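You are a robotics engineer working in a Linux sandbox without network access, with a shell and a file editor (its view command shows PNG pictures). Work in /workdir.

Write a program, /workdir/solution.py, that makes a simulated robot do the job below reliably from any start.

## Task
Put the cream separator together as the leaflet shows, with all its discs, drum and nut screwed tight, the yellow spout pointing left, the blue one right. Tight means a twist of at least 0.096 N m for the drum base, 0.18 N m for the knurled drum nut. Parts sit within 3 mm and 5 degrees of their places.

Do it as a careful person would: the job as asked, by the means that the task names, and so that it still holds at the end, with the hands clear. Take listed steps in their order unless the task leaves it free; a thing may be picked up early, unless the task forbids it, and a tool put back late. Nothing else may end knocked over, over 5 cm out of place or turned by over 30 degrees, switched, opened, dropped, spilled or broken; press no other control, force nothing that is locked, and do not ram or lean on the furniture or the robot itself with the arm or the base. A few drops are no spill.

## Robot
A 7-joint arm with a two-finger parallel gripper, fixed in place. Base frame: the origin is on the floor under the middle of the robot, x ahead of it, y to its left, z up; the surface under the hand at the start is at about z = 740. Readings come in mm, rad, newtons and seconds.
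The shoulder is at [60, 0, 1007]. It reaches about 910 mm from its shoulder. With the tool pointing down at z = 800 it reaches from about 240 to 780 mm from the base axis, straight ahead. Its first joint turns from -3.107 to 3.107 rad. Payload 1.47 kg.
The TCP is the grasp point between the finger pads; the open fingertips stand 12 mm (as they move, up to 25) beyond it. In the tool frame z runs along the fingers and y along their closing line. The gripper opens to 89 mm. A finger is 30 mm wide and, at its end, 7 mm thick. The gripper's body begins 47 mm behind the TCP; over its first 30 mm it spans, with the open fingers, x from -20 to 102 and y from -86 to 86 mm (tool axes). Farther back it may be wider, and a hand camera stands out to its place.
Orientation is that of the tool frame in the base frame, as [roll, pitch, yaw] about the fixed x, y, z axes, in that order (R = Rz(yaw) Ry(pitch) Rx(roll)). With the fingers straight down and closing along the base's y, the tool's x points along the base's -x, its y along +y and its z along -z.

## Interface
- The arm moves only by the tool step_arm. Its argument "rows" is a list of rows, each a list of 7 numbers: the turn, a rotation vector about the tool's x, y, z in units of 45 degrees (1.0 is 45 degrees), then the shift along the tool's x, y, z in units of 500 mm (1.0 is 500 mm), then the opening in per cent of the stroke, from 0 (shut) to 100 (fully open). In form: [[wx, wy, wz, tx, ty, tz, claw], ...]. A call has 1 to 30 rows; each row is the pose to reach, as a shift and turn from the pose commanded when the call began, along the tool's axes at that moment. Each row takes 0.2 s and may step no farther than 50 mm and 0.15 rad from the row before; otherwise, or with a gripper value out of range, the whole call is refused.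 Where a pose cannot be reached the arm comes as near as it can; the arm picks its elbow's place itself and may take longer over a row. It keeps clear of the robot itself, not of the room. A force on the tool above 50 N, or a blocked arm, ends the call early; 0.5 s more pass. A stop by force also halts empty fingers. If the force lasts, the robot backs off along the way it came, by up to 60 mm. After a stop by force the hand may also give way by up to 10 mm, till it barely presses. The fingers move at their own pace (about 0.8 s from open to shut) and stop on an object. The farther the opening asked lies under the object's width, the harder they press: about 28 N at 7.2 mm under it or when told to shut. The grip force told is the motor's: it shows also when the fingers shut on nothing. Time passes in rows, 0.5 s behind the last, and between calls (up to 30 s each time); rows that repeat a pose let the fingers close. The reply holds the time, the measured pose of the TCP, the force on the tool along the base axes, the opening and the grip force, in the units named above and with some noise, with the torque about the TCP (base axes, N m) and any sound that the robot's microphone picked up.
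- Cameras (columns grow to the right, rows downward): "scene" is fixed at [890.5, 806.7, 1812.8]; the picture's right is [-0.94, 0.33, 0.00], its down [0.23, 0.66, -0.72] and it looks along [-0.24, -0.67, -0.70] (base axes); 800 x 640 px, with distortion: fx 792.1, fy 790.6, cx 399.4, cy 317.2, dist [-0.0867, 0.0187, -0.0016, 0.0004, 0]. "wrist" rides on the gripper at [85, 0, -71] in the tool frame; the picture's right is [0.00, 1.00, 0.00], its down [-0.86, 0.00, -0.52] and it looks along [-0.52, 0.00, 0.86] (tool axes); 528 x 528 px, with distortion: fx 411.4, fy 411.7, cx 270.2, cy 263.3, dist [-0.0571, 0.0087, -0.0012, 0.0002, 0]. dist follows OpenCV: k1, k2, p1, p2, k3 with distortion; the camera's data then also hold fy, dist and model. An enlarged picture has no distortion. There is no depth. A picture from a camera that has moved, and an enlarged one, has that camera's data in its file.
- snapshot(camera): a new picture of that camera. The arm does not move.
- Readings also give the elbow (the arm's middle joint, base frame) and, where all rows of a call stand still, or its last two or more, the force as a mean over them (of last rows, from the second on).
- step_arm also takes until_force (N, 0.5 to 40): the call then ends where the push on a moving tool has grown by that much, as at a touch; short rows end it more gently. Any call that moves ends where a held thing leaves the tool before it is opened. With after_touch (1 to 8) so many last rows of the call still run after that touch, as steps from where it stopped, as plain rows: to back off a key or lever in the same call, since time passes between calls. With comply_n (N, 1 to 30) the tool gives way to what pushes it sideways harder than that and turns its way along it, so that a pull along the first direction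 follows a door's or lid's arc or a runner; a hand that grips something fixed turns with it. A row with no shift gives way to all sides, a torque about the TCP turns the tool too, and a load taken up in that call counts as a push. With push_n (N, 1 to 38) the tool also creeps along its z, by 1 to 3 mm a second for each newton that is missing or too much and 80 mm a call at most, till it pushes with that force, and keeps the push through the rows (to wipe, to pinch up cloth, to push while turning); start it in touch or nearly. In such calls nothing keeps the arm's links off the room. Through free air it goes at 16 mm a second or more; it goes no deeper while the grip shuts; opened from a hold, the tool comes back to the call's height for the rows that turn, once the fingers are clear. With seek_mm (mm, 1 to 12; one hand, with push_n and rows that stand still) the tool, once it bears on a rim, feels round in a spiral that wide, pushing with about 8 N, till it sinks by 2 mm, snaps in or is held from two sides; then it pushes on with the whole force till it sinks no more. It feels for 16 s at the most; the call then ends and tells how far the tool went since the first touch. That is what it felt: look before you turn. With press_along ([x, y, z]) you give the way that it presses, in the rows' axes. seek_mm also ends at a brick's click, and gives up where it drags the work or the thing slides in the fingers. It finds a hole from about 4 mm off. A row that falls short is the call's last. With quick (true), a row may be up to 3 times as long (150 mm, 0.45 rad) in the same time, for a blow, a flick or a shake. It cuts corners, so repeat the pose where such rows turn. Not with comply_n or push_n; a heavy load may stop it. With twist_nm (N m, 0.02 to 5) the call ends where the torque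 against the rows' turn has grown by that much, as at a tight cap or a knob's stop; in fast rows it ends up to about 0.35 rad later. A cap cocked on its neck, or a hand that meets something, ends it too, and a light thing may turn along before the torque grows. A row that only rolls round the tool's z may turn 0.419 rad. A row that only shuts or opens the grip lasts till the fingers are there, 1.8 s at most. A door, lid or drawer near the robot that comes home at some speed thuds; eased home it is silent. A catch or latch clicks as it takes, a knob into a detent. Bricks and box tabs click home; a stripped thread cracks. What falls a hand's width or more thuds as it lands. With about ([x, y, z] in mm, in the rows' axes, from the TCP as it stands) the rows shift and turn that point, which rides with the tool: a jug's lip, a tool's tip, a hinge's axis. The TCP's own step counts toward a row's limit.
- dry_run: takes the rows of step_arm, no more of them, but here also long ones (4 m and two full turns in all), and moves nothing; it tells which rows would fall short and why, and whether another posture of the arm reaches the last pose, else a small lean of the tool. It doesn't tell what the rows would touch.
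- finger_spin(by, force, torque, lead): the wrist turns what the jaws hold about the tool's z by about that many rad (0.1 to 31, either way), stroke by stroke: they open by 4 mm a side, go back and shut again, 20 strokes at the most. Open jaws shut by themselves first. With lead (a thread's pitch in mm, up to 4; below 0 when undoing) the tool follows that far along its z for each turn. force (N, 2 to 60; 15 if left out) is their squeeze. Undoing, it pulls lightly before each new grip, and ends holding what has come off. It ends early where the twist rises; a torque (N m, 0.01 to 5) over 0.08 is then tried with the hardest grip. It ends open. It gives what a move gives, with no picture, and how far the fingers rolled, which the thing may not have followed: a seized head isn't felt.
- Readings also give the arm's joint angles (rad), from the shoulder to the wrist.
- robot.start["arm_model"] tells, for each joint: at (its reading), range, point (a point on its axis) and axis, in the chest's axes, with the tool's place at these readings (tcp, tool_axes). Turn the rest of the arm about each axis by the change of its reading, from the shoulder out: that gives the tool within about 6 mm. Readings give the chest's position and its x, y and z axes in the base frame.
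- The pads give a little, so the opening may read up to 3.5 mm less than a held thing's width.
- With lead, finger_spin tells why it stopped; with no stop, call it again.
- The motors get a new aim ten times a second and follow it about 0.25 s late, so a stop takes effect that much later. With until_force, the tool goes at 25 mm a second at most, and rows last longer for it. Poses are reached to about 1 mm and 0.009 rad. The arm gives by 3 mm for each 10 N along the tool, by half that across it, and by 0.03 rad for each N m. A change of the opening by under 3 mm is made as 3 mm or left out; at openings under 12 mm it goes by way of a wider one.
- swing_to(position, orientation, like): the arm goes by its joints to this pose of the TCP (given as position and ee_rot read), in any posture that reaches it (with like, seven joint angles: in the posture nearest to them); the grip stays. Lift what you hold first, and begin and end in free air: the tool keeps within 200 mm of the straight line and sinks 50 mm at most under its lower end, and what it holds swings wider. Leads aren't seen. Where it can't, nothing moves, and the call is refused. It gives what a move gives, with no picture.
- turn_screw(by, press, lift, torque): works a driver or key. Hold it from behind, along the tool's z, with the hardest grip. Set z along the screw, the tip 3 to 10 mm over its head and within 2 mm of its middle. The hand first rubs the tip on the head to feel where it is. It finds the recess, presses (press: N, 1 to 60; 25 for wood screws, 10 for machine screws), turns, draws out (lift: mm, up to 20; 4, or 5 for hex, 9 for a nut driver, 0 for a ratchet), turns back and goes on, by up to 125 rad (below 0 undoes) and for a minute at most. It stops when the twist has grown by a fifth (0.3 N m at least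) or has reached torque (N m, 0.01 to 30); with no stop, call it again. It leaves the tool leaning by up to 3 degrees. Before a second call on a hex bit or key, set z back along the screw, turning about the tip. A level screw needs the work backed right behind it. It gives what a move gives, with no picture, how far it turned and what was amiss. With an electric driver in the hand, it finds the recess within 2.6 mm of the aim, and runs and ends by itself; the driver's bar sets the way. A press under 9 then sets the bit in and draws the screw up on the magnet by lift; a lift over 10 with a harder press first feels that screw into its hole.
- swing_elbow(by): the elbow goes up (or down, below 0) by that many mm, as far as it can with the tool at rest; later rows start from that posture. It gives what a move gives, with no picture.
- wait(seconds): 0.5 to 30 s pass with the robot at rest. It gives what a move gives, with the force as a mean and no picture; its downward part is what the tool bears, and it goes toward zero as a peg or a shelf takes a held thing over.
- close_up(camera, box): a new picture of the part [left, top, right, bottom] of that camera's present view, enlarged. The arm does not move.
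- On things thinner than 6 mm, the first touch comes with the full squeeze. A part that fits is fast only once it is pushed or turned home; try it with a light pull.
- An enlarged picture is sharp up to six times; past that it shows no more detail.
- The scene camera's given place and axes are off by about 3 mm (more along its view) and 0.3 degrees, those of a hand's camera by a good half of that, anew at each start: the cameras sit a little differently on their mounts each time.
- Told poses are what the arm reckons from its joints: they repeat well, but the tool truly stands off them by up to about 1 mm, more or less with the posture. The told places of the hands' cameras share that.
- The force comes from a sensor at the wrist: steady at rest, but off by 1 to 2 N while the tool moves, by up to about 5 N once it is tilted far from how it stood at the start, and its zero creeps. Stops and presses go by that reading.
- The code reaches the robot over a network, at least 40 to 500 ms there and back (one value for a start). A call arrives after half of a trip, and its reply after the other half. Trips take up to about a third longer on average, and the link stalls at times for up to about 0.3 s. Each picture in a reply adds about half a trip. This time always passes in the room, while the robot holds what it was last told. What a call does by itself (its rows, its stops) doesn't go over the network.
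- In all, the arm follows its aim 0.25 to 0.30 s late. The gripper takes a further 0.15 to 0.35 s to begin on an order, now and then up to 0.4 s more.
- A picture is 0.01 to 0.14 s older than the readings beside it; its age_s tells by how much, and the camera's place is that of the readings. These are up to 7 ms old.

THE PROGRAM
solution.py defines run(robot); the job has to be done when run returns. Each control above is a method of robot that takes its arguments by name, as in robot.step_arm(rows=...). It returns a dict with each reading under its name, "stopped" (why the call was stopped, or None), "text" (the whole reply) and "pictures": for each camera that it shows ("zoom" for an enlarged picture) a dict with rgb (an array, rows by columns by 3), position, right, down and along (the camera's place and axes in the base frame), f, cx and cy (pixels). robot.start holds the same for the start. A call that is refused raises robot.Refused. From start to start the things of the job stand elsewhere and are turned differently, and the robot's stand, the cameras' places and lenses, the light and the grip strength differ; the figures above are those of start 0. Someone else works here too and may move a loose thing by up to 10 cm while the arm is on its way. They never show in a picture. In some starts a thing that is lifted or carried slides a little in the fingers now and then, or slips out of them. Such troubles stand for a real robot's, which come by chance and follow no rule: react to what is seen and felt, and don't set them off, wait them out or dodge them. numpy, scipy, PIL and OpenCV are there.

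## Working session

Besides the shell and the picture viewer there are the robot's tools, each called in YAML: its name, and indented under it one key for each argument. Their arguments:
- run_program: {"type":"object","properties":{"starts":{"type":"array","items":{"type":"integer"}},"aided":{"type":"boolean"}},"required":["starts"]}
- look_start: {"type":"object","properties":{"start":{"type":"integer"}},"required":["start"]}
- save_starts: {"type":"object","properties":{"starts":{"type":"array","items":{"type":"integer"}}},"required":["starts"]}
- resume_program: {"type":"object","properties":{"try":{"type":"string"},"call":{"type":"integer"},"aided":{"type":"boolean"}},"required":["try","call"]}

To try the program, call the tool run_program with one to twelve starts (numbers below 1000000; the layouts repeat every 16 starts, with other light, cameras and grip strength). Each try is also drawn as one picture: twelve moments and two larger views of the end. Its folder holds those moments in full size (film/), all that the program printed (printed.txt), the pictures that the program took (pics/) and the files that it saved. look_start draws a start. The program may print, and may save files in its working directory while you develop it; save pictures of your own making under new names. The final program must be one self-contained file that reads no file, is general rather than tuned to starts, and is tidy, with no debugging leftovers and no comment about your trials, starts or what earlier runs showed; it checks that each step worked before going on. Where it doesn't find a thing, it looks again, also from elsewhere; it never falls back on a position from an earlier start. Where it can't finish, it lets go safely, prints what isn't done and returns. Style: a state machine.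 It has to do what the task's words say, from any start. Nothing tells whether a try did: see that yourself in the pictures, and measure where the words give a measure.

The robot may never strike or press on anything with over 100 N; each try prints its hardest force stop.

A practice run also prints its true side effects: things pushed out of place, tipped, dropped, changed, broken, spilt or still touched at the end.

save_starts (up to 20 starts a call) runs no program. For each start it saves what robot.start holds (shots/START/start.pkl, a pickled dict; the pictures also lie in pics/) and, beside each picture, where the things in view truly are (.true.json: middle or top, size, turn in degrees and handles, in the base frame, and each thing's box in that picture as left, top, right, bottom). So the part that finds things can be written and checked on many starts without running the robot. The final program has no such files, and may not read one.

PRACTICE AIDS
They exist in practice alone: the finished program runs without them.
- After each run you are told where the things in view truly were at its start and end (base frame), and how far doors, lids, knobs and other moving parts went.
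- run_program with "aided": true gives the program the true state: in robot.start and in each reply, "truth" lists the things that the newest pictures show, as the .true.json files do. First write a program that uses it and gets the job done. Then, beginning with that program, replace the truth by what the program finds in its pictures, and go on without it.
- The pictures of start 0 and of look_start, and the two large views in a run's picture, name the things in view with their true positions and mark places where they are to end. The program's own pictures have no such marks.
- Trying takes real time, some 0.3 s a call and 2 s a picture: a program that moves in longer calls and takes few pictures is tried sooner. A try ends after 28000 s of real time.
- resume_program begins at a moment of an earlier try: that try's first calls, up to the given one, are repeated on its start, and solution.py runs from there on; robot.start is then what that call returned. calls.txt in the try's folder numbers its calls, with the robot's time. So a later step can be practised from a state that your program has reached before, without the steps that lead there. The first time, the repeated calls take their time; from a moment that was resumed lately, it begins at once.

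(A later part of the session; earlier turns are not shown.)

```bash
cd /workdir && cat src/c_arm.py
```

```text
# ---------------------------------------------------------------- the arm

SHOULDER = np.array([60.0, 0.0, 1007.0])
BALL = unit(box_points([((-1, -1, -1), (1, 1, 0))], 0.4))


class Setback(Exception):
    """A step did not work and has to be tried again."""


def tool_pose(readings):
    return pose(Rotation.from_euler("xyz", readings["ee_rot"]).as_matrix(), readings["position"])


def azimuth(point):
    return heading(point - SHOULDER)


def around(radius, way, height):
    """A point at a radius and azimuth from the first joint."""
    return SHOULDER * [1, 1, 0] + radius * level(way) + height * UP


def bearing(tool):
    """A tool pose as radius, azimuth, height, swivel from that azimuth, and tilt vector."""
    way, yaw = azimuth(tool[:3, 3]), heading(tool[:3, 1]) + math.pi / 2
    return np.r_[norm(tool[:2, 3] - SHOULDER[:2]), way, tool[2, 3], wrap(yaw - way),
                 rotvec(downward(yaw).T @ tool[:3, :3])]


def from_bearing(values):
    return pose(downward(values[1] + values[3]) @ rot(values[4:]), around(*values[:3]))


def headroom(tool):
    """How far the tool can rise before the arm is stretched out."""
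    lifts = np.arange(-300, 600, 5.0)
    behind = tool[:3, 3] - 247 * tool[:3, 2] - SHOULDER + lifts[:, None] * UP
    along = behind @ tool[:3, 2]
    across = np.linalg.norm(np.cross(behind, tool[:3, 2]), axis=1)
    return lifts[np.hypot(along, across - 76) < 638].max(initial=lifts[0])


def paced(leg, stride):
    """Poses along a leg, a row apart, that start and stop gently."""
    steps = [inverse(one) @ other for one, other in zip(leg, leg[1:])]
    effort = np.cumsum([0] + [max(norm(step[:3, 3]) / stride, norm(rotvec(step[:3, :3])) / 0.13,
                                  1e-6) for step in steps])
    if effort[-1] < 0.15:
        return [leg[-1]]
    counts = np.arange(1, int(effort[-1]) + 4)
    speeds = np.minimum(3, np.minimum(counts, counts[::-1]))
    marks = np.interp(np.cumsum(speeds) / speeds.sum() * effort[-1], effort, range(len(leg)))
    indices = np.minimum(marks.astype(int), len(steps) - 1)
    return [between(leg[index], leg[index + 1], mark - index)
            for index, mark in zip(indices, marks)]


class Linkage:
    """The arm's joints: what they reach, and where the links then are."""

    def __init__(self, start):
        model = start["arm_model"]
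        self.angles = np.array(model["at"])
        self.low, self.high = np.array(model["range"]).T
        self.points = np.array(model["point"]) + start["chest position"]
        self.axes = unit(np.array(model["axis"]))
        self.tool = tool_pose(start)

    def forward(self, joints):
        """The tool's pose, and a point and the direction of each joint's axis."""
        frame, points, axes = pose(), [], []
        for point, axis, angle in zip(self.points, self.axes, joints - self.angles):
            points.append(apply(frame, point))
            axes.append(frame[:3, :3] @ axis)
            turn = rot(axis * angle)
            frame = frame @ pose(turn, point - turn @ point)
        return frame @ self.tool, np.array(points), np.array(axes)

    def solve(self, tool, joints=None):
        """Joint angles for a pose with the elbow up, and whether they reach it."""
        if joints is None:
            _, way, _, swivel = bearing(tool)[:4]
            joints = np.array([way, 0.2, 0, 1.6, 0, 1.3, -swivel])
        ease = np.array([1, 1, 0.2, 1, 1, 1, 1])
        for _ in range(25):
            reached, points, axes = self.forward(joints)
            error = np.r_[(tool[:3, 3] - reached[:3, 3]) / 300,
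                          rotvec(tool[:3, :3] @ reached[:3, :3].T)]
            if norm(error) < 0.004:
                return joints, True
            rates = np.vstack([np.cross(axes, reached[:3, 3] - points).T / 300, axes.T]) * ease
            step = rates.T @ np.linalg.solve(rates @ rates.T + 1e-3 * np.eye(6), error) * ease
            joints = np.clip(joints + step * min(1, 0.4 / np.abs(step).max()), self.low, self.high)
        return joints, False

    def links(self, joints):
        """Points on the underside of the wrist and forearm."""
        tool, points, _ = self.forward(joints)
        elbow, wrist = points[3], points[5]
        balls = [(apply(tool, [0, 0, -250]), 50), (wrist, 68),
                 *((middle, 55) for middle in np.linspace(wrist, elbow, 6)[1:4])]
        return np.vstack([middle + radius * BALL for middle, radius in balls])


class Arm:
    """Moves the tool through poses, works the fingers and takes pictures.

    tool: the measured pose, which scatters about the commanded one.
    goal: the pose last asked for, or where the tool was stopped.
    aim: the best guess at the commanded pose, from which the rows count.
    """

    def __init__(self, robot):
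        self.robot = robot
        self.linkage = Linkage(robot.start)
        self.read(robot.start)
        self.opening = self.gap
        self.mount = inverse(self.tool) @ camera_pose(robot.start["pictures"]["wrist"])
        self.correction = pose()

    def read(self, reply, goal=None):
        """Takes in the readings; returns why the call was stopped, if it was."""
        self.tool = tool_pose(reply)
        self.joints = np.array(reply["joint angles"])
        self.gap = reply["finger_gap"]
        if goal is None or reply["stopped"] or differ(goal, self.tool, 2.0, 0.02):
            self.goal, self.aim, self.readings = self.tool, self.tool, 1
        else:
            self.readings = min(self.readings + 1, 6)
            self.goal, self.aim = goal, between(goal, self.tool, 1 / self.readings)
        return reply["stopped"] or ""

    def look(self):
        reply = self.robot.wait(seconds=0.5)
        self.tool, self.gap = tool_pose(reply), reply["finger_gap"]
        picture = self.robot.snapshot(camera="wrist")["pictures"]["wrist"]
        return View(picture, self.tool, self.mount, self.correction, self.gap)

    def rows(self, poses):
        rows, turn = [], np.zeros(3)
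        for target in poses:
            step = inverse(self.aim) @ target
            least = rotvec(step[:3, :3])
            turn = min((least, least - 2 * math.pi * unit(least)),
                       key=lambda option: norm(option - turn))
            rows.append([*turn / (math.pi / 4), *step[:3, 3] / 500,
                         min(100, 100 * self.opening / STROKE)])
        return np.array(rows).tolist()

    def step(self, poses, **options):
        """One call through some poses; tells whether it ended at a touch."""
        reply = self.robot.step_arm(rows=self.rows(poses), **options)
        stopped = self.read(reply, None if "comply_n" in options else poses[-1])
        touched = "until_force" in options and "force" in stopped
        if stopped and not touched:
            raise Setback(stopped)
        return touched

    def reaches(self, legs):
        """Whether the arm can follow some legs from where it is."""
        poses = [target for leg in legs for target in leg[1:]]
        ends = np.cumsum([len(leg) - 1 for leg in legs]) - 1
        picks = np.union1d(np.linspace(0, ends[-1], 30 - len(ends)).astype(int), ends)
        try:
            reply = self.robot.dry_run(rows=self.rows([poses[pick] for pick in picks]))
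        except self.robot.Refused:
            return False
        return not reply.get("would fall short")

    def follow(self, legs, stride=42.0):
        """Runs along legs, each a list of poses, and comes to rest."""
        poses = [target for leg in legs for target in paced(leg, stride)]
        poses += poses[-1:]
        while poses:
            count = 1
            while count < min(30, len(poses)) and not differ(self.aim, poses[count], math.inf, 2.4):
                count += 1
            self.step(poses[:count])
            if differ(self.tool, poses[count - 1], 20.0, 0.1):
                raise Setback("the arm fell short of its aim")
            poses = poses[count:]
            if poses:
                poses[:1] = paced([self.aim, poses[0]], stride)

    def move(self, target, stride=42.0):
        self.follow([[self.aim, target]], stride)

    def settle(self, target):
        """Goes to a pose nearby, as closely as the arm can."""
        for _ in range(2):
            self.move(target, 20.0)
            if not differ(self.tool, target, 0.9, 0.009):
                return

    def rise(self, height, stride=20.0):
        """Goes straight up, as far as the arm reaches."""
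        self.move(raised(self.goal, np.clip(headroom(self.goal), 0, height)), stride)

    def lower(self, height, force, stride=5.0, **options):
        """Lowers the tool to a height, unless it touches first; tells whether it did."""
        drop = self.goal[2, 3] - height
        count = int(np.clip(drop / stride + 1, 1, 30))
        return self.step([raised(self.goal, -drop * (row + 1) / count) for row in range(count)],
                         until_force=force, **options)

    def grip(self, opening):
        self.opening = opening
        self.step([self.aim] * 3)

    def spin(self, **options):
        """Turns what is between the fingers; tells whether the twist was reached."""
        stopped = self.read(self.robot.finger_spin(**options))
        self.opening = self.gap
        return "torque asked" in stopped

    def swing(self, tool):
        """Goes to a pose in free air by the joints, elbow up; tells whether it could."""
        try:
            self.read(self.robot.swing_to(
                position=tool[:3, 3].tolist(), like=self.linkage.solve(tool)[0].tolist(),
                orientation=Rotation.from_matrix(tool[:3, :3]).as_euler("xyz").tolist()))
        except self.robot.Refused:
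            return False
        return True

    @property
    def wound_up(self):
        """Whether the elbow has strayed far from its plain place."""
        swing, _, upper_arm, _, forearm, bend, _ = self.joints
        aside = wrap(swing - azimuth(apply(self.tool, [0, 0, -200])))
        return abs(aside) > 0.9 or abs(upper_arm) > 1.1 or abs(forearm) > 2.2 or bend < 0.1


# ---------------------------------------------------------------- keeping clear

def tool_points(gap):
    """Points on the hand and its fingers, in the tool frame."""
    return np.vstack([HAND_POINTS, box_points(finger_boxes(gap), 6.0)])


def arch(heights):
    """The lowest line over some heights that sags nowhere."""
    heights = np.array(heights)
    for _ in range(len(heights) ** 2):
        heights[1:-1] = np.maximum(heights[1:-1], (heights[:-2] + heights[2:]) / 2)
    return heights


class Room:
    """What stands on the table, as maps of heights grown by several margins."""

    CELL, HALF = 2.5, 1100.0
    CROWDING = {26: 0.0, 16: 0.5, 9: 1.5, 4: 4.0, 1: 9.0}

    def __init__(self, linkage, things, backdrop=None):
        """backdrop: a pose beyond which, along its x, the leaflet and the wall may rise."""
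        self.linkage = linkage
        ticks = np.arange(-self.HALF, self.HALF, self.CELL, dtype=np.float32)
        heights = np.zeros((len(ticks), len(ticks)), np.float32)
        if backdrop is not None:
            heights += np.maximum(0, 1.5 * np.add.outer(
                *((ticks - backdrop[k, 3]) * backdrop[k, 0] for k in (0, 1))))
        for shape, place in things:
            points = apply(place, shape.cloud)
            np.maximum.at(heights, self.cells(points), points[:, 2] - TABLE)
        self.maps = {}
        for margin in self.CROWDING:
            size = 2 * round(margin / self.CELL) + 1
            grown = cv2.dilate(heights, cv2.getStructuringElement(cv2.MORPH_ELLIPSE, (size, size)))
            self.maps[margin] = np.where(grown > 0, TABLE + grown + 0.7 * margin, -np.inf)

    def cells(self, points):
        inside = np.clip(points[:, :2] + self.HALF, 0, 2 * self.HALF - self.CELL)
        return tuple((inside / self.CELL).round().astype(int).T)

    def lift(self, points, margin):
        """How far some points must rise to clear everything by a margin."""
        return float((self.maps[margin][self.cells(points)] - points[:, 2]).max())

    def strain(self, tool, carried):
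        """How awkward a pose is for the arm and the points that the tool carries."""
        swivel = abs(bearing(tool)[3])
        if headroom(tool) < 30 or swivel > 2.75:
            return math.inf
        joints, reached = self.linkage.solve(tool)
        links = self.linkage.links(joints)
        lowest = min(links[:, 2].min(), apply(tool, HAND_POINTS)[:, 2].min())
        if not reached or joints[5] < 0.3 or lowest < TABLE + 12:
            return math.inf
        points = np.vstack([apply(tool, carried), links])
        crowding = min((cost for margin, cost in self.CROWDING.items()
                        if self.lift(points, margin) <= 0), default=math.inf)
        elbow, twist, bend, roll = joints[3:]
        return (crowding + 0.2 * (abs(twist) + abs(roll) + swivel) + 6 * max(0, abs(roll) - 2.5)
                + 5 * max(0, 0.55 - bend) + 5 * max(0, elbow - 2.6) + 3 * max(0, 1.0 - elbow))

    def routes(self, start, goal, carried, may_tilt=True):
        """Ways to a goal, each as legs that go up, over everything and down."""
        first, last = bearing(start), bearing(goal)
        drawn_in = [np.r_[min(end[0], 540), end[1:]] for end in (first, last)]
        upright = [np.r_[end[:4], 0.2 * end[4:]] for end in drawn_in]
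        for stops in ([], drawn_in, upright) if may_tilt else ([], drawn_in):
            track, gone = [first], [0.0]
            for one, other in zip([first, *stops], [*stops, last]):
                change = np.abs(other - one)
                length = max(math.hypot(change[0], change[1] * max(one[0], other[0])),
                             200 * (change[3] + norm(change[4:])))
                count = int(length / 25) + 2
                track += list(np.linspace(one, other, count)[1:])
                gone += list(np.linspace(0, length, count)[1:] + gone[-1])
            floors = TABLE + np.minimum(145, 1.5 * (gone[-1] - np.array(gone)))
            poses = self.overhead([from_bearing(values) for values in track], floors, carried)
            if poses:
                yield [[start, poses[0]], poses, [poses[-1], goal]]

    def overhead(self, poses, floors, carried):
        """The poses raised till they clear things and floors, as far as the arm reaches.
        None if that is not far enough, or if the wrist would pass through its dead centre."""
        joints, wanted, needed = None, [], []
        for tool, floor in zip(poses, floors):
            joints = self.linkage.solve(tool, joints)[0]
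            points = np.vstack([apply(tool, carried), self.linkage.links(joints)])
            lowest = points[:, 2].min()
            wanted.append(max(0, self.lift(points, 26), floor - lowest))
            needed.append(max(self.lift(points, 9), TABLE - lowest))
        heights = np.array([tool[2, 3] for tool in poses])
        lifts = np.minimum(arch(heights + wanted) - heights, [headroom(tool) for tool in poses])
        if (lifts < needed).any():
            return None
        poses, joints, bends = [raised(tool, lift) for tool, lift in zip(poses, lifts)], None, []
        for tool in poses:
            joints = self.linkage.solve(tool, joints)[0]
            bends.append(joints[5])
        return poses if min(bends) >= min(0.35, bends[0] - 0.1, bends[-1] - 0.1) else None
```

```bash
cd /workdir && cat dev.py; echo ------; cat dropper2.py; echo -----; cat resume.sh; echo ----; cat l.sh; echo ---; cat t47.py; echo ---
```

```text
# ---- DEV SPY
import pickle, time, functools
np.set_printoptions(precision=1, suppress=True, linewidth=200)
_out = open('out.txt', 'w'); _log = []; _S = dict(clock=0, n=0, truth=None, job=None)
_TN = {'rubber ring':'rubber ring','disc cone':'disc cone','steel disc':'separator disc','brass disc':'brass disc','drum cover':'drum cover','blue spout':'milk spout','yellow spout':'cream spout','float chamber':'float chamber','float':'float','bowl':'separator bowl','milk tap':'milk tap','drum base':'drum base','drum nut':'knurled drum nut'}
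def say(*a): print('%5.0f' % _S['clock'], *a, file=_out, flush=True)
class _Spy:
    def __init__(s, r): s.r = r; s.start = r.start; s.Refused = r.Refused
    def __getattr__(s, name):
        f = getattr(s.r, name)
        def g(**kw):
            _S['n'] += 1
            r = f(**kw)
            _S['clock'] = r.get('clock', _S['clock'])
            if name == 'snapshot':
                _S['truth'] = r.get('truth'); _S['pic'] = r['pictures'].get('wrist')
            if name == 'dry_run' and r.get('would fall short'): say('   dry', r['would fall short'][:110])
            if name == 'finger_spin': say('   spin', r['position'], r.get('fingers rolled'), r['stopped'], r['finger_gap'])
            if name == 'swing_to': say('   swing', r['joint angles'])
            if 'sound' in r.get('text', ''): say('   SOUND', [l for l in r['text'].split('\n') if 'sound' in l])
            if name == 'step_arm' and any('out of reach' in k for k in r): say('   OUT OF REACH', r['joint angles'])
            if 'contact_force' in r: _S['F'] = np.array(r['contact_force'])
            return r
        return g
def _wrap(cls, name, after):
    f = getattr(cls, name)
    @functools.wraps(f)
    def g(self, *a, **k):
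        r = f(self, *a, **k); after(self, r, a, k); return r
    setattr(cls, name, g)
def _looked(arm, view, a, k):
    j = _S['job']; view.number = _S['n']
    _log.append(dict(n=_S['n'], pic={x: y for x, y in _S['pic'].items() if x != 'rgb'}, gap=arm.gap, tool=arm.tool, mount=arm.mount, corr=arm.correction, state=_S.get('state'), step=len(STEPS) - len(j.steps), place=j.place, hold=j.hold, held=j.held, truth=_S['truth'], q=arm.joints,
                     stack=[(s.name, p) for s, p in j.stack], loose=[(s.name, p) for s, p in j.loose]))
    pickle.dump(_log, open('log.pkl', 'wb'))
_wrap(Arm, 'look', _looked)
def _lowered(arm, touched, a, k):
    j = _S['job']
    z = (arm.tool @ inverse(j.hold))[2, 3] - j.housing[2, 3] if j.hold is not None else arm.tool[2, 3]
    say('   lower', 'TOUCH' if touched else 'free', 'z %.1f' % z, 'F', _S['F'])
_wrap(Arm, 'lower', _lowered)
_res = open('res.txt', 'w')
def _stepped(arm, r, a, k):
    m = a[0][-1]; print(_S['n'], len(a[0]), list(k), np.round(arm.tool[:3, 3] - m[:3, 3], 2).tolist(), np.round(1000 * rotvec(arm.tool[:3, :3] @ m[:3, :3].T)).tolist(), file=_res, flush=True)
_wrap(Arm, 'step', _stepped)
_wrap(Arm, 'grip', lambda arm, r, a, k: say('   grip', a, arm.gap))
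_wrap(Job, 'stack_shift', lambda j, r, a, k: say('   stack shift', r))
def _planned(j, hold, a, k):
    b = bearing(j.place @ hold); say('   plan r %.0f swivel %.2f tilt %.2f' % (b[0], b[3], b[5]))
_wrap(Job, 'plan', _planned)
_wrap(Job, 'take_stock', lambda j, r, a, k: say('   stock', len(j.loose), 'of', len(j.steps)))
_refine = refine
def refine(views, shape, place, loose, others=()):
    fit = _refine(views, shape, place, loose, others)
    if _S.get('state') in ('search', 'survey') or (_S.get('state') == 'calibrate' and shape is not HOUSING): return fit
    j = _S['job']; t = ''
    ref = place
    if _S['state'] == 'check': ref = j.seat()
    elif j.held and shape is j.step.shape: ref = views[0].tool @ inverse(j.hold)
    elif shape is j.step.shape and j.place is not None: ref = j.place
    T = [x for x in _S['truth'] or [] if x['name'] == _TN.get(shape.name)]
    if T and not shape.keyed:
        c = apply(fit.place, shape.top / 2 * UP); x = min(T, key=lambda x: norm(np.array(x['centre']) - c)); t = 'true %s tilt %s' % (np.array(x['centre']) - c, x['tilt'])
    say('   fit #%d %s%s s%.2f v%.2f d%s lean %.1f rot %.1f' % (views[0].number, shape.name.split()[-1], '*' * (len(views) - 1), fit.support, fit.shown, fit.place[:3, 3] - ref[:3, 3], math.degrees(lean(fit.place)), math.degrees(norm(rotvec(fit.place[:3, :3] @ ref[:3, :3].T)))), t)
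    return fit
_calibrate = calibrate
def calibrate(fits, h):
    c, p = _calibrate(fits, h); say('   calib rim %.1f' % h, c[:3, 3], rotvec(c[:3, :3]) * 1000, 'housing', p[:3, 3], 'yaw %.1f' % math.degrees(heading(p[:3, 0]))); return c, p
def _state(name):
    f = getattr(Job, name)
    @functools.wraps(f)
    def g(self):
        _S['state'] = name
        if name == 'choose' and len(STEPS) - len(self.steps) >= STOP_AT: return None
        say(name.upper(), self.step.shape.name, '#%d' % _S['n'], 'q', self.arm.joints if name in ('choose', 'recover') else '')
        try: return f(self)
        except Exception as e:
            say('!!', type(e).__name__, e); raise
    setattr(Job, name, g)
for _n in STATES.split(): _state(_n)
def run(robot):
    j = _S['job'] = Job(_Spy(robot)); j.run(); say('END')
if 'RESUME' in globals():
    def run(robot):
        r, n, state, until = RESUME; spy = _Spy(robot); now = robot.start
        spy.start = pickle.load(open('/workdir/shots/%s/start.pkl' % r.split('start')[1], 'rb'))
        j = _S['job'] = Job(spy); spy.start = now; _S['n'] = n
        L = pickle.load(open('/workdir/runs/%s/log.pkl' % r, 'rb')); l = min((x for x in L if x['n'] >= n), key=lambda x: x['n'])
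        SH = {s.shape.name: s.shape for s in STEPS}; SH['housing'] = HOUSING
        j.stack = [(SH[a], p) for a, p in l['stack']]; j.loose = [(SH[a], p) for a, p in l['loose']]; j.steps = STEPS[l['step']:]
        j.place, j.hold, j.held = l['place'], l['hold'], l['held']; j.arm.correction = l['corr']
        from PIL import Image; import glob, os
        F = sorted(glob.glob('/workdir/runs/%s/pics/*_wrist.png' % r), key=lambda f: int(os.path.basename(f).split('_')[0])); F = F[len(F) - len(L):]
        j.overview = [View(dict(x['pic'], rgb=np.array(Image.open(f).convert('RGB'))), x['tool'], x['mount'], l['corr'], x['gap']) for x, f in zip(L[:6], F)]
        j.take_stock([]); j.arm.read(spy.wait(seconds=0.5)); j.arm.opening = 0.0 if j.held else j.arm.gap
        global STOP_AT; STOP_AT = until
        j.survey = getattr(j, state); j.run(); say('END')
------

# ---- DEV: deliberate drops, to practise the recovery
_rng = None; _done = set(); _real = Job.put_on
def _put_on(self):
    global _rng
    if _rng is None: _rng = np.random.default_rng(int(abs(self.housing[:2, 3]).sum() * 100))
    arm, step = self.arm, self.step
    first = len(self.steps) not in _done; _done.add(len(self.steps))
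    if not first or _rng.random() > (0.06 if step.shape is DISC else 0.6): return _real(self)
    seat = self.destination(self.room(), arm.aim, self.hold, self.seats)
    if seat is None: return self.set_down
    legs = next(self.room().routes(arm.aim, raised(seat @ self.hold, self.stack_top + 12 - seat[2, 3]), self.carried(self.hold), False))
    poses = [t for leg in legs for t in paced(leg, 36.0)]
    k = int(min(_rng.integers(2, 10), len(poses) - 8))
    rows = arm.rows(poses[:k]); arm.opening = step.grip.opening; rows += arm.rows(poses[k:k + 4])
    arm.read(arm.robot.step_arm(rows=rows))
    raise Setback('DROP row %d of %d' % (k, len(poses)))
Job.put_on = _put_on
-----
#!/bin/sh
# sh resume.sh RUN CALL STATE STOP_AT
sh build.sh dev; sed -i "s/^STOP_AT = .*/STOP_AT = 99; RESUME = ('$1', $2, '$3', $4)/" solution.py
----
#!/bin/sh
# sh l.sh RUN FROM TO  (times in s)
awk -v a=${2:-0} -v b=${3:-99999} '$1>=a && $1<=b' runs/$1*/out.txt | grep -v "CHOOSE\|WEIGH_UP\|^ *[0-9]* TAKE" | sed 's/  */ /g; s/ q $//; s/\[ /[/g; s/the twist at.*for/TIGHT/' | awk '{k=$0; sub(/^ ?[0-9]+ /,"",k); if (k!=p) print; p=k}' | cut -c1-${4:-130}
---
import pickle,glob,sys,numpy as np,math
np.set_printoptions(precision=1,suppress=True,linewidth=200)
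for r in sorted(sum((glob.glob('runs/%s*'%a) for a in sys.argv[1:]),[])):
    try: L=pickle.load(open(r+'/log.pkl','rb'))
    except Exception as e: continue
    T=L[-1]['truth']
    if not T: continue
    last={x['name']:x for x in T}
    H=L[-1]['stack'][0][1]; c=H[:2,3]
    out=['%s %s'%(r[5:].replace('_start',' '),c)]
    D=[x for x in T if x['name']=='separator disc']
    out.append('discs %.1f %s'%(max(np.linalg.norm(np.array(x['centre'][:2])-c) for x in D), max(x['centre'][2] for x in D)))
    for n in ['rubber ring','disc cone','brass disc','drum cover','milk spout','cream spout','float chamber','float','separator bowl']:
        if n not in last: out.append(n[:4]+' ?'); continue
        x=last[n]; p=np.array(x['centre'])
        d=p[:2]-c
        if 'spout' in n:
            a=math.radians(x['yaw']); d=d-40*np.array([math.cos(a),math.sin(a)])
        out.append('%s %.1f/%.0f%s'%(n.split()[-1][:2] if 'spout' not in n else n[:2],np.linalg.norm(d),p[2],'t%d'%x['tilt'] if x['tilt'] else ''))
    print(' '.join(out))
---
```

```bash
cd /workdir && cat src/b_vision.py
```

```text
# ---------------------------------------------------------------- pictures

def ramp(values, zero, one):
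    return np.clip((values - zero) / (one - zero), 0, 1)


def hues(image):
    """How far red outweighs green, and green blue."""
    logs = np.log(image + 10)
    return logs[..., 0] - logs[..., 1], logs[..., 1] - logs[..., 2]


def camera_pose(picture):
    axes = np.c_[picture["right"], picture["down"], picture["along"]]
    return pose(Rotation.from_matrix(axes).as_matrix(), picture["position"])


class View:
    """A picture of the hand camera, with the tool's pose and opening."""

    def __init__(self, picture, tool, mount, correction, gap):
        self.tool = tool
        self.told = tool @ mount
        self.camera = self.told @ correction
        self.fingers = finger_boxes(gap) + np.array([-1.0, 1.0])[:, None]
        self.focal = np.array([picture["f"], picture.get("fy", picture["f"])])
        self.centre = np.array([picture["cx"], picture["cy"]])
        self.lens = np.array(picture.get("dist", np.zeros(5)), float)
        self.image = cv2.GaussianBlur(picture["rgb"].astype(np.float32), (0, 0), 0.7)
        self.size = np.array(self.image.shape[1::-1])
        self.colours = self._colours()
        self.edges = self._edges()

    def _colours(self):
        """How much each pixel has of each colour, with the table as the measure of the light."""
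        warm, sunny = hues(self.image)
        table = (warm < -0.12) & (sunny > 0.08) & (sunny < 0.5)
        cast, usual = 0.0, 110.0
        if table.mean() > 0.02:
            cast = np.median((warm + sunny)[table])
            usual = max(85.0, np.median(self.image[table, 1]))
        balanced = np.minimum(self.image * np.exp(np.float32([-cast / 2, 0, cast / 2])), 238)
        warm, sunny = hues(balanced)
        value = balanced.max(2)
        glare = ramp(value, 190, 235)
        green = ramp(warm, -0.10, -0.17) * ramp(sunny, 0.08, 0.15) * ramp(sunny, 0.55, 0.45)
        dark = ramp(value / usual, 0.55, 0.35)
        plain = ramp(np.abs(warm + 0.03), 0.26, 0.12) * ramp(np.abs(sunny - 0.07), 0.26, 0.14)
        return {"table": green * ramp(value / usual, 0.25, 0.45),
                "dark": dark * ramp(np.abs(sunny - 0.1), 0.45, 0.3),
                "steel": plain * (1 - dark),
                "bright": plain * ramp(value / usual, 1.0, 1.3),
                "red": ramp(warm, 0.25, 0.45) * ramp(sunny, 0.5, 0.35),
                "gold": ramp(sunny + 0.2 * glare, 0.36, 0.5) * ramp(warm, -0.15, -0.05),
                "wood": ramp(warm, 0.0, 0.07) * ramp(sunny, 0.1, 0.2),
                "blue": ramp(sunny, -0.05, -0.2),
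                "other": 1 - green * ramp(value / usual, 0.25, 0.45)}

    def _edges(self):
        """Edge strength times the cosine and sine of twice its direction."""
        logs = np.log(self.image + 30)
        dx = cv2.Sobel(logs, cv2.CV_32F, 1, 0) / 8
        dy = cv2.Sobel(logs, cv2.CV_32F, 0, 1) / 8
        double = np.dstack([(dx * dx - dy * dy).sum(2), (2 * dx * dy).sum(2)])
        power = np.linalg.norm(double, axis=2, keepdims=True)
        return cv2.GaussianBlur(double / (power + 0.06 ** 2), (0, 0), 0.8)

    @property
    def eye(self):
        return self.camera[:3, 3]

    def middle(self, height):
        """The point at some height that shows in the middle of the picture."""
        along = self.camera[:3, 2]
        return self.eye + along * (height - self.eye[2]) / along[2]

    def project(self, points):
        seen = apply(inverse(self.camera), points)
        flat = np.clip(seen[..., :2] / np.maximum(seen[..., 2:], 1.0), -1.5, 1.5)
        x, y = flat[..., 0], flat[..., 1]
        k1, k2, p1, p2, k3 = self.lens
        square = x * x + y * y
        scale = 1 + square * (k1 + square * (k2 + square * k3))
        bent = np.stack([x * scale + 2 * p1 * x * y + p2 * (square + 2 * x * x),
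                         y * scale + p1 * (square + 2 * y * y) + 2 * p2 * x * y], -1)
        return bent * self.focal + self.centre

    def inside(self, pixels, border=3):
        return ((pixels > border) & (pixels < self.size - 1 - border)).all(-1)

    def sample(self, image, pixels):
        """An image's values at a two-dimensional array of pixels."""
        return cv2.remap(image, pixels.astype(np.float32), None, cv2.INTER_LINEAR,
                         borderMode=cv2.BORDER_REPLICATE)

    def open_area(self):
        """The pixels that the fingers leave free."""
        area = np.ones(self.size[::-1], np.float32)
        for low, high in self.fingers:
            corners = apply(self.tool, list(itertools.product(*zip(low, high))))
            cv2.fillConvexPoly(area, cv2.convexHull(self.project(corners).astype(np.int32)), 0)
        return cv2.erode(area, np.ones((9, 9)), borderValue=0)

    def shows(self, points, things):
        """Which points are in the picture, hidden neither by the fingers nor by things."""
        shown = self.inside(self.project(points))
        to_tool = inverse(self.tool)
        local = apply(to_tool, points)
        rays = apply(to_tool, self.eye) - local
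        for low, high in self.fingers:
            enter, leave = ray_spans(local, rays, low, high)
            shown &= (enter > leave) | (leave < 0)
        for shape, place in things:
            for solid in shape.solids:
                to_solid = inverse(place @ solid.place)
                shown[shown] = ~solid.hides(apply(to_solid, points[shown]),
                                            apply(to_solid, self.eye))
        return shown

    def outline(self, shape, place, others):
        """The visible outline: points, their pixels, the normals in the picture,
        and the share of the outline that nothing else hides."""
        spacing = max(2.0, 4.0 * norm(place[:3, 3] - self.eye) / self.focal[0])
        points, tangents = [], []
        for solid in shape.solids:
            frame = place @ solid.place
            local, along = solid.outline(apply(inverse(frame), self.eye), spacing)
            points.append(apply(frame, local))
            tangents.append(along @ frame[:3, :3].T)
        for start, end in (apply(place, line) for line in shape.lines):
            points.append(np.linspace(start, end, 20))
            tangents.append(np.tile(unit(end - start), (20, 1)))
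        points, tangents = np.vstack(points), np.vstack(tangents)
        own = np.ones(len(points), bool)
        for solid in shape.solids:
            to_solid = inverse(place @ solid.place)
            own &= ~solid.hides(apply(to_solid, points), apply(to_solid, self.eye))
        points, tangents = points[own], tangents[own]
        shown = self.shows(points, others)
        points, tangents = points[shown], tangents[shown]
        pixels = self.project(points)
        along = unit(self.project(points + 0.2 * tangents) - pixels)
        return points, pixels, along[:, ::-1] * [1, -1], shown.mean()

    def unexplained(self, colour, things):
        """A copy with only the edges by a colour that no known thing accounts for, blurred."""
        weights = cv2.dilate(self.colours[colour], np.ones((5, 5))) * self.open_area()
        for thing in things:
            for pixel in self.outline(*thing, things)[1].astype(int):
                cv2.circle(weights, pixel.tolist(), 3, 0, -1)
        rest = copy.copy(self)
        rest.edges = cv2.GaussianBlur(self.edges * weights[..., None], (0, 0), 1.7)
        return rest

    def edge_offsets(self, pixels, normals, window):
        """How far along each normal the likeliest edge lies, and its strength (0 to 1)."""
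        steps = np.arange(-window - 1, window + 1.01, 0.5)
        line = pixels[:, None] + steps[:, None] * normals[:, None]
        side = (normals[:, ::-1] * [1, -1])[:, None]
        values = sum(self.sample(self.image, line + k * side) for k in (-1, 0, 1)) / 3
        slope = np.linalg.norm(values[:, 2:] - values[:, :-2], axis=2)
        before, here, after = slope[:, :-2], slope[:, 1:-1], slope[:, 2:]
        contrast = here / (values[:, 2:-2].mean(2) + 30)
        strength = contrast ** 2 / (contrast ** 2 + 0.06 ** 2)
        strength *= (here >= before) & (here > after)
        best = np.argmax(strength * np.exp(-0.8 * (steps[2:-2] / window) ** 2), 1)
        pick = np.arange(len(best)), best
        bend = np.minimum(before[pick] - 2 * here[pick] + after[pick], -1e-6)
        between = np.clip(0.5 * (before[pick] - after[pick]) / bend, -1, 1)
        return steps[2:-2][best] + 0.5 * between, strength[pick]

    def colour_match(self, shape, place, others):
        """The share of the visible surface that has the part's colour."""
        solid = shape.solids[0]
        points, normals = solid.surface(max(3.0, solid.radius / 6))
        points, normals = apply(place, points + 0.3 * normals), normals @ place[:3, :3].T
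        facing = (unit(self.eye - points) * normals).sum(1)
        points, facing = points[facing > 0.2], facing[facing > 0.2]
        shown = self.shows(points, [(shape, place), *others])
        if not shown.any():
            return 0.0
        match = self.sample(self.colours[solid.colour], self.project(points[shown])[None])[0]
        return float(np.average(match, weights=facing[shown]))


# ---------------------------------------------------------------- fitting outlines

class Fit:
    """A part's pose.  support: the share of its outline that lies on edges;
    shown: the share that was in sight; matches: the edge points that it rests on."""

    def __init__(self, shape, place, support=0.0, shown=0.0, matches=()):
        self.shape, self.place = shape, place
        self.support, self.shown, self.matches = support, shown, matches

    @property
    def thing(self):
        return self.shape, self.place

    @property
    def good(self):
        return self.support > 0.5 and self.shown > 0.15


def slide(view, shape, place, shifts, others=()):
    """The best of the shifted poses by edge direction alone: (score, pose)."""
    points, _, normals, _ = view.outline(shape, place, others)
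    if len(points) < 15:
        return 0.0, place
    keep = slice(None, None, len(points) // 150 + 1)
    points, normals = points[keep], normals[keep]
    double = np.c_[normals[:, 0] ** 2 - normals[:, 1] ** 2, 2 * normals[:, 0] * normals[:, 1]]
    pixels = view.project(points + shifts[:, None])
    scores = ((view.sample(view.edges, pixels) * double).sum(2) * view.inside(pixels)).mean(1)
    return float(scores.max()), shifted(place, shifts[scores.argmax()])


def grid(reach, step, heights=(0,)):
    """Level shifts out to a distance, at each of some heights."""
    ticks = np.arange(-int(reach / step), int(reach / step) + 1) * step
    return np.array([(x, y, z) for x in ticks for y in ticks for z in heights
                     if math.hypot(x, y) <= reach], float)


def refine(views, shape, place, loose, others=()):
    """Fits a part's outline to the edges in some views.  loose tells how far the
    pose may be off: three shifts and three turns, in base axes."""
    total, fit = np.zeros(6), Fit(shape, place)
    for window in (5.0, 4.0, 3.0, 2.0, 2.0):
        normal, pull = np.eye(6), -total / np.maximum(loose, 1e-9)
        hits, shares, matches = [], [], []
        for view in views:
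            points, pixels, normals, share = view.outline(shape, place, others)
            if len(points) < 15:
                continue
            offsets, strength = view.edge_offsets(pixels, normals, window)
            slope = np.stack([((view.project(points + 0.1 * axis) - pixels) * normals).sum(1)
                              for axis in np.eye(3)], 1) / 0.1
            rates = np.c_[slope, np.cross(points - place[:3, 3], slope)] * loose
            weights = strength / (1 + (offsets / (0.35 * window)) ** 2)
            weights *= min(1.0, 40 / len(points)) / 0.5 ** 2
            normal += rates.T @ (rates * weights[:, None])
            pull += rates.T @ (weights * offsets)
            hits.append(strength * ramp(np.abs(offsets), 1.8, 0.9))
            shares.append(share)
            matches.append((view, apply(inverse(place), points),
                            pixels + offsets[:, None] * normals, normals, weights))
        if not hits:
            break
        step = np.linalg.solve(normal, pull) * loose
        total += step
        place = shifted(turned(place, step[3:], place[:3, 3]), step[:3])
        fit = Fit(shape, place, float(np.concatenate(hits).mean()), max(shares), matches)
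    return fit


def locate(view, shape, place, shifts, loose, others=()):
    """Looks for a part among shifted poses and fits it there."""
    return refine([view], shape, slide(view, shape, place, shifts, others)[1], loose, others)


def spread(shift, height, tilt, yaw=0.0):
    return np.array([shift, shift, height, tilt, tilt, yaw])


def likely_spots(view, marks, table, count):
    """Where on the table the colours of a view suggest that a part stands."""
    cell, area = 2.0, view.open_area()
    ticks = np.arange(-1, 1, cell / (0.9 * (view.eye[2] - table) + 60))
    x, y = np.meshgrid(*(view.middle(table)[k] + ticks * len(ticks) * cell / 2 for k in (0, 1)))
    score = np.ones(x.shape, np.float32)
    for inner, outer, height, colour in marks:
        pixels = view.project(np.dstack([x, y, 0 * x + table + height]))
        offsets = np.arange(-int(outer / cell) - 1, int(outer / cell) + 2) * cell
        radius = np.hypot(*np.meshgrid(offsets, offsets))
        kernel = (ramp(radius, inner - 1, inner + 1) * ramp(radius, outer + 1, outer - 1))
        kernel = (kernel / kernel.sum()).astype(np.float32)
        seen = view.sample(area, pixels)
        match = cv2.filter2D(view.sample(view.colours[colour], pixels) * seen, -1, kernel)
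        score *= np.clip(match / np.maximum(cv2.filter2D(seen, -1, kernel), 0.7), 0.02, 1)
    score **= 1 / len(marks)
    peaks = np.argwhere((score >= cv2.dilate(score, np.ones((15, 15)))) & (score > 0.3))
    peaks = sorted(map(tuple, peaks), key=lambda peak: -score[peak])[:count]
    return [(float(score[peak]), np.array([x[peak], y[peak], table])) for peak in peaks]


def spun(view, shape, poses, shifts, others):
    """The best of some poses, each with its best shift."""
    return max((slide(view, shape, place, shifts, others) for place in poses),
               key=lambda scored: scored[0])[1]


def aim_pipe(view, shape, place, others):
    """A spout's pose turned to where its pipe shows, or None if it shows nowhere."""
    pipe = shape.pipe
    tracks = apply(pipe.place, [(0, side, along) for side in (0, -17, 17)
                                for along in np.linspace(10, pipe.top - 4, 16)])
    poses = [place @ pose(rot(yaw * UP)) for yaw in np.radians(np.arange(0, 360, 2))]
    points = np.array([apply(spout_pose, tracks) for spout_pose in poses])
    shown = view.shows(points.reshape(-1, 3), [(shape.body, place), *others])
    colour = view.sample(view.colours[pipe.colour], view.project(points))
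    spine, left, right = np.split(colour * shown.reshape(colour.shape), 3, axis=1)
    scores = (spine * (1 - np.minimum(left, right))).mean(1)
    best = sum(np.roll(scores, shift) / (3 + abs(shift)) for shift in range(-4, 5)).argmax()
    if scores[best] < 0.4:
        return None
    poses = [poses[best] @ pose(rot(yaw * UP)) for yaw in np.radians(np.arange(-6, 7))]
    return spun(view, shape, poses, grid(1.5, 0.5), others)


def prop_up(view, fit, others):
    """The better of a fit on the table and one with the part propped up on something."""
    shape, place = fit.thing
    poses = [raised(place, 4), raised(place, 8)]
    for tilt, yaw in itertools.product((0.07, 0.15, 0.3), np.radians(np.arange(0, 360, 45))):
        poses.append(turned(place, tilt * level(yaw + math.pi / 2),
                            place[:3, 3] + shape.radius * level(yaw)))
    propped = refine([view], shape, spun(view, shape, poses, grid(9, 1.0), others),
                     spread(3, 2, 0.05, 0.1 * shape.keyed), others)
    return propped if propped.support > max(0.65, fit.support + 0.12) else fit


def looseness(shape, place):
    """How far the pose of a part at rest may be off."""
    if lean(place) > 1:
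        return spread(3, 1, 0.04, 0.1)
    height, play, tilt = shape.stand
    if lean(place) > 0.03 or place[2, 3] > TABLE + height + 6:
        play, tilt = max(play, 2), max(tilt, 0.04)
    return spread(3, play, tilt, 0.1 * shape.keyed)


def standing_fits(view, shape, table, others):
    """Scored fits of a part that stands on the table."""
    for mark, spot in likely_spots(view, shape.marks, table, 10 if shape is DISC else 3):
        if mark < 0.45:
            continue
        place = pose(None, spot + shape.stand[0] * UP)
        place = slide(view, shape.body, place, grid(7 + shape.top / 8, 1.5), others)[1]
        if shape.pipe:
            place = aim_pipe(view, shape, place, others)
        elif shape.keyed:
            place = spun(view, shape, [place @ pose(rot(yaw * UP))
                                       for yaw in np.radians(np.arange(0, 90, 3))],
                         grid(0, 1), others)
        if place is None:
            continue
        fit = refine([view], shape, place, looseness(shape, place), others)
        colour = view.colour_match(shape, fit.place, others)
        if fit.support > 0.5 and fit.shown > 0.45 and colour > 0.4:
            yield fit.support * (mark * colour * fit.shown) ** 0.5, fit


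def on_table(view, fit, others):
    """Whether the table shows on most sides of a lying part."""
    middle = apply(fit.place, 0.4 * fit.shape.top * UP) - fit.shape.rolls[0][0] * UP
    radius = max(0.7 * fit.shape.top, 1.7 * fit.shape.radius)
    ring = middle + radius * np.array([level(angle) for angle in range(44)])
    ring = ring[view.shows(ring, others)]
    if len(ring) < 9:
        return False
    return view.sample(view.colours["table"], view.project(ring)[None]).mean() > 0.6


def lying_fits(view, shape, table, others):
    """Scored fits of a part that lies on its side."""
    spots = [spot for _, spot in likely_spots(
        view, [(0, 16, 20, "other"), (0, 16, 20, shape.solids[0].colour), (60, 80, 0, "table")],
        table, 30)]
    spots = [spot for spot in spots
             if view.shows(spot[None] + 15 * UP, others)[0]
             and all(norm(spot[:2] - place[:2, 3]) > other.radius + 8 for other, place in others)]
    for spot in spots[:4]:
        place = spun(view, shape, [shape.lying(spot, yaw)
                                   for yaw in np.radians(np.arange(0, 360, 10))],
                     grid(45, 2.5), others)
        fit = refine([view], shape, place, looseness(shape, place), others)
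        colour = view.colour_match(shape, fit.place, others)
        if fit.support > 0.48 and fit.shown > 0.6 and colour > 0.6 and on_table(view, fit, others):
            yield fit.support * (colour * fit.shown) ** 0.5, fit


def detect(views, wanted, table, fixed, finder=standing_fits):
    """The parts that some views show on the table.  wanted tells how many of each
    shape there can be; fixed are things whose places are known."""
    scored = [found for view in views for shape in wanted
              for found in finder(view, shape, table, fixed)]
    scored.sort(key=lambda found: -found[0] - 0.3 * found[1].shape.wide)
    things = []
    for _, fit in scored:
        known = [*fixed, *things]
        if sum(shape is fit.shape for shape, _ in things) >= wanted[fit.shape]:
            continue
        if any(apart(place, fit.place) < 0.8 * (shape.radius + fit.shape.radius)
               for shape, place in known if lean(fit.place) < 1):
            continue
        joint = refine(views, *fit.thing, looseness(*fit.thing), known)
        if (fit.matches[0][0].outline(*fit.thing, known)[3] > 0.4
                and (joint.good or lean(fit.place) < 1)):
            things.append(joint.thing)
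    return things


def find_fallen(views, shape, table, others):
    """A part that has come to rest on or against other things, from two views of the spot."""
    for view, second in (views, views[::-1]):
        rest, shifts = view.unexplained(shape.solids[0].colour, others), grid(180, 5)
        guesses = sorted((slide(rest, shape.body, place, shifts)
                          for place in shape.body.tumbled(view.middle(table))),
                         key=lambda guess: -guess[0])
        best, loose = Fit(shape, None, 0.55), spread(3, 5, 0.1)
        for _, place in guesses[:30]:
            place = locate(view, shape.body, place, grid(4, 1), loose, others).place
            depths = np.arange(-20, 21)[:, None] * unit(view.eye - place[:3, 3])
            place = slide(second, shape.body, place, depths, others)[1]
            fit = refine(views, shape.body, place, loose, others)
            if (fit.support > best.support and fit.shown > 0.6
                    and view.colour_match(shape, fit.place, others) > 0.55):
                best = fit
        place = best.place
        if place is not None and shape.pipe:
            place = aim_pipe(view, shape, place, others)
        if place is not None:
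            return [(shape, place)]
    return []


def calibrate(fits, rim_height):
    """The camera's error on its mount and the housing's pose, from fits of the housing
    in many views and the height at which the fingers touched its rim."""
    first = fits[0].place
    start = pose(rot(heading(first[:3, 0]) * UP),
                 [*first[:2, 3], rim_height - HOUSING.top])
    matches = [match for fit in fits for match in fit.matches]
    loose = np.r_[2, 2, 2, 0.004, 0.004, 0.004, 5, 5, 0.2, 0.05, np.full(3 * len(matches), 0.3)]

    def unpack(scaled):
        values = scaled * loose
        housing = shifted(start @ pose(rot(values[9] * UP)), values[6:9])
        return pose(rot(values[3:6]), values[:3]), housing, values[10:].reshape(-1, 3)

    def errors(scaled):
        correction, housing, sags = unpack(scaled)
        parts = [scaled]
        for (view, points, pixels, normals, weights), sag in zip(matches, sags):
            view.camera = view.told @ correction
            misses = view.project(apply(housing, points) + sag) - pixels
            parts.append((misses * normals).sum(1) * np.sqrt(weights))
        return np.concatenate(parts)

    return unpack(least_squares(errors, np.zeros(len(loose))).x)[:2]
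```

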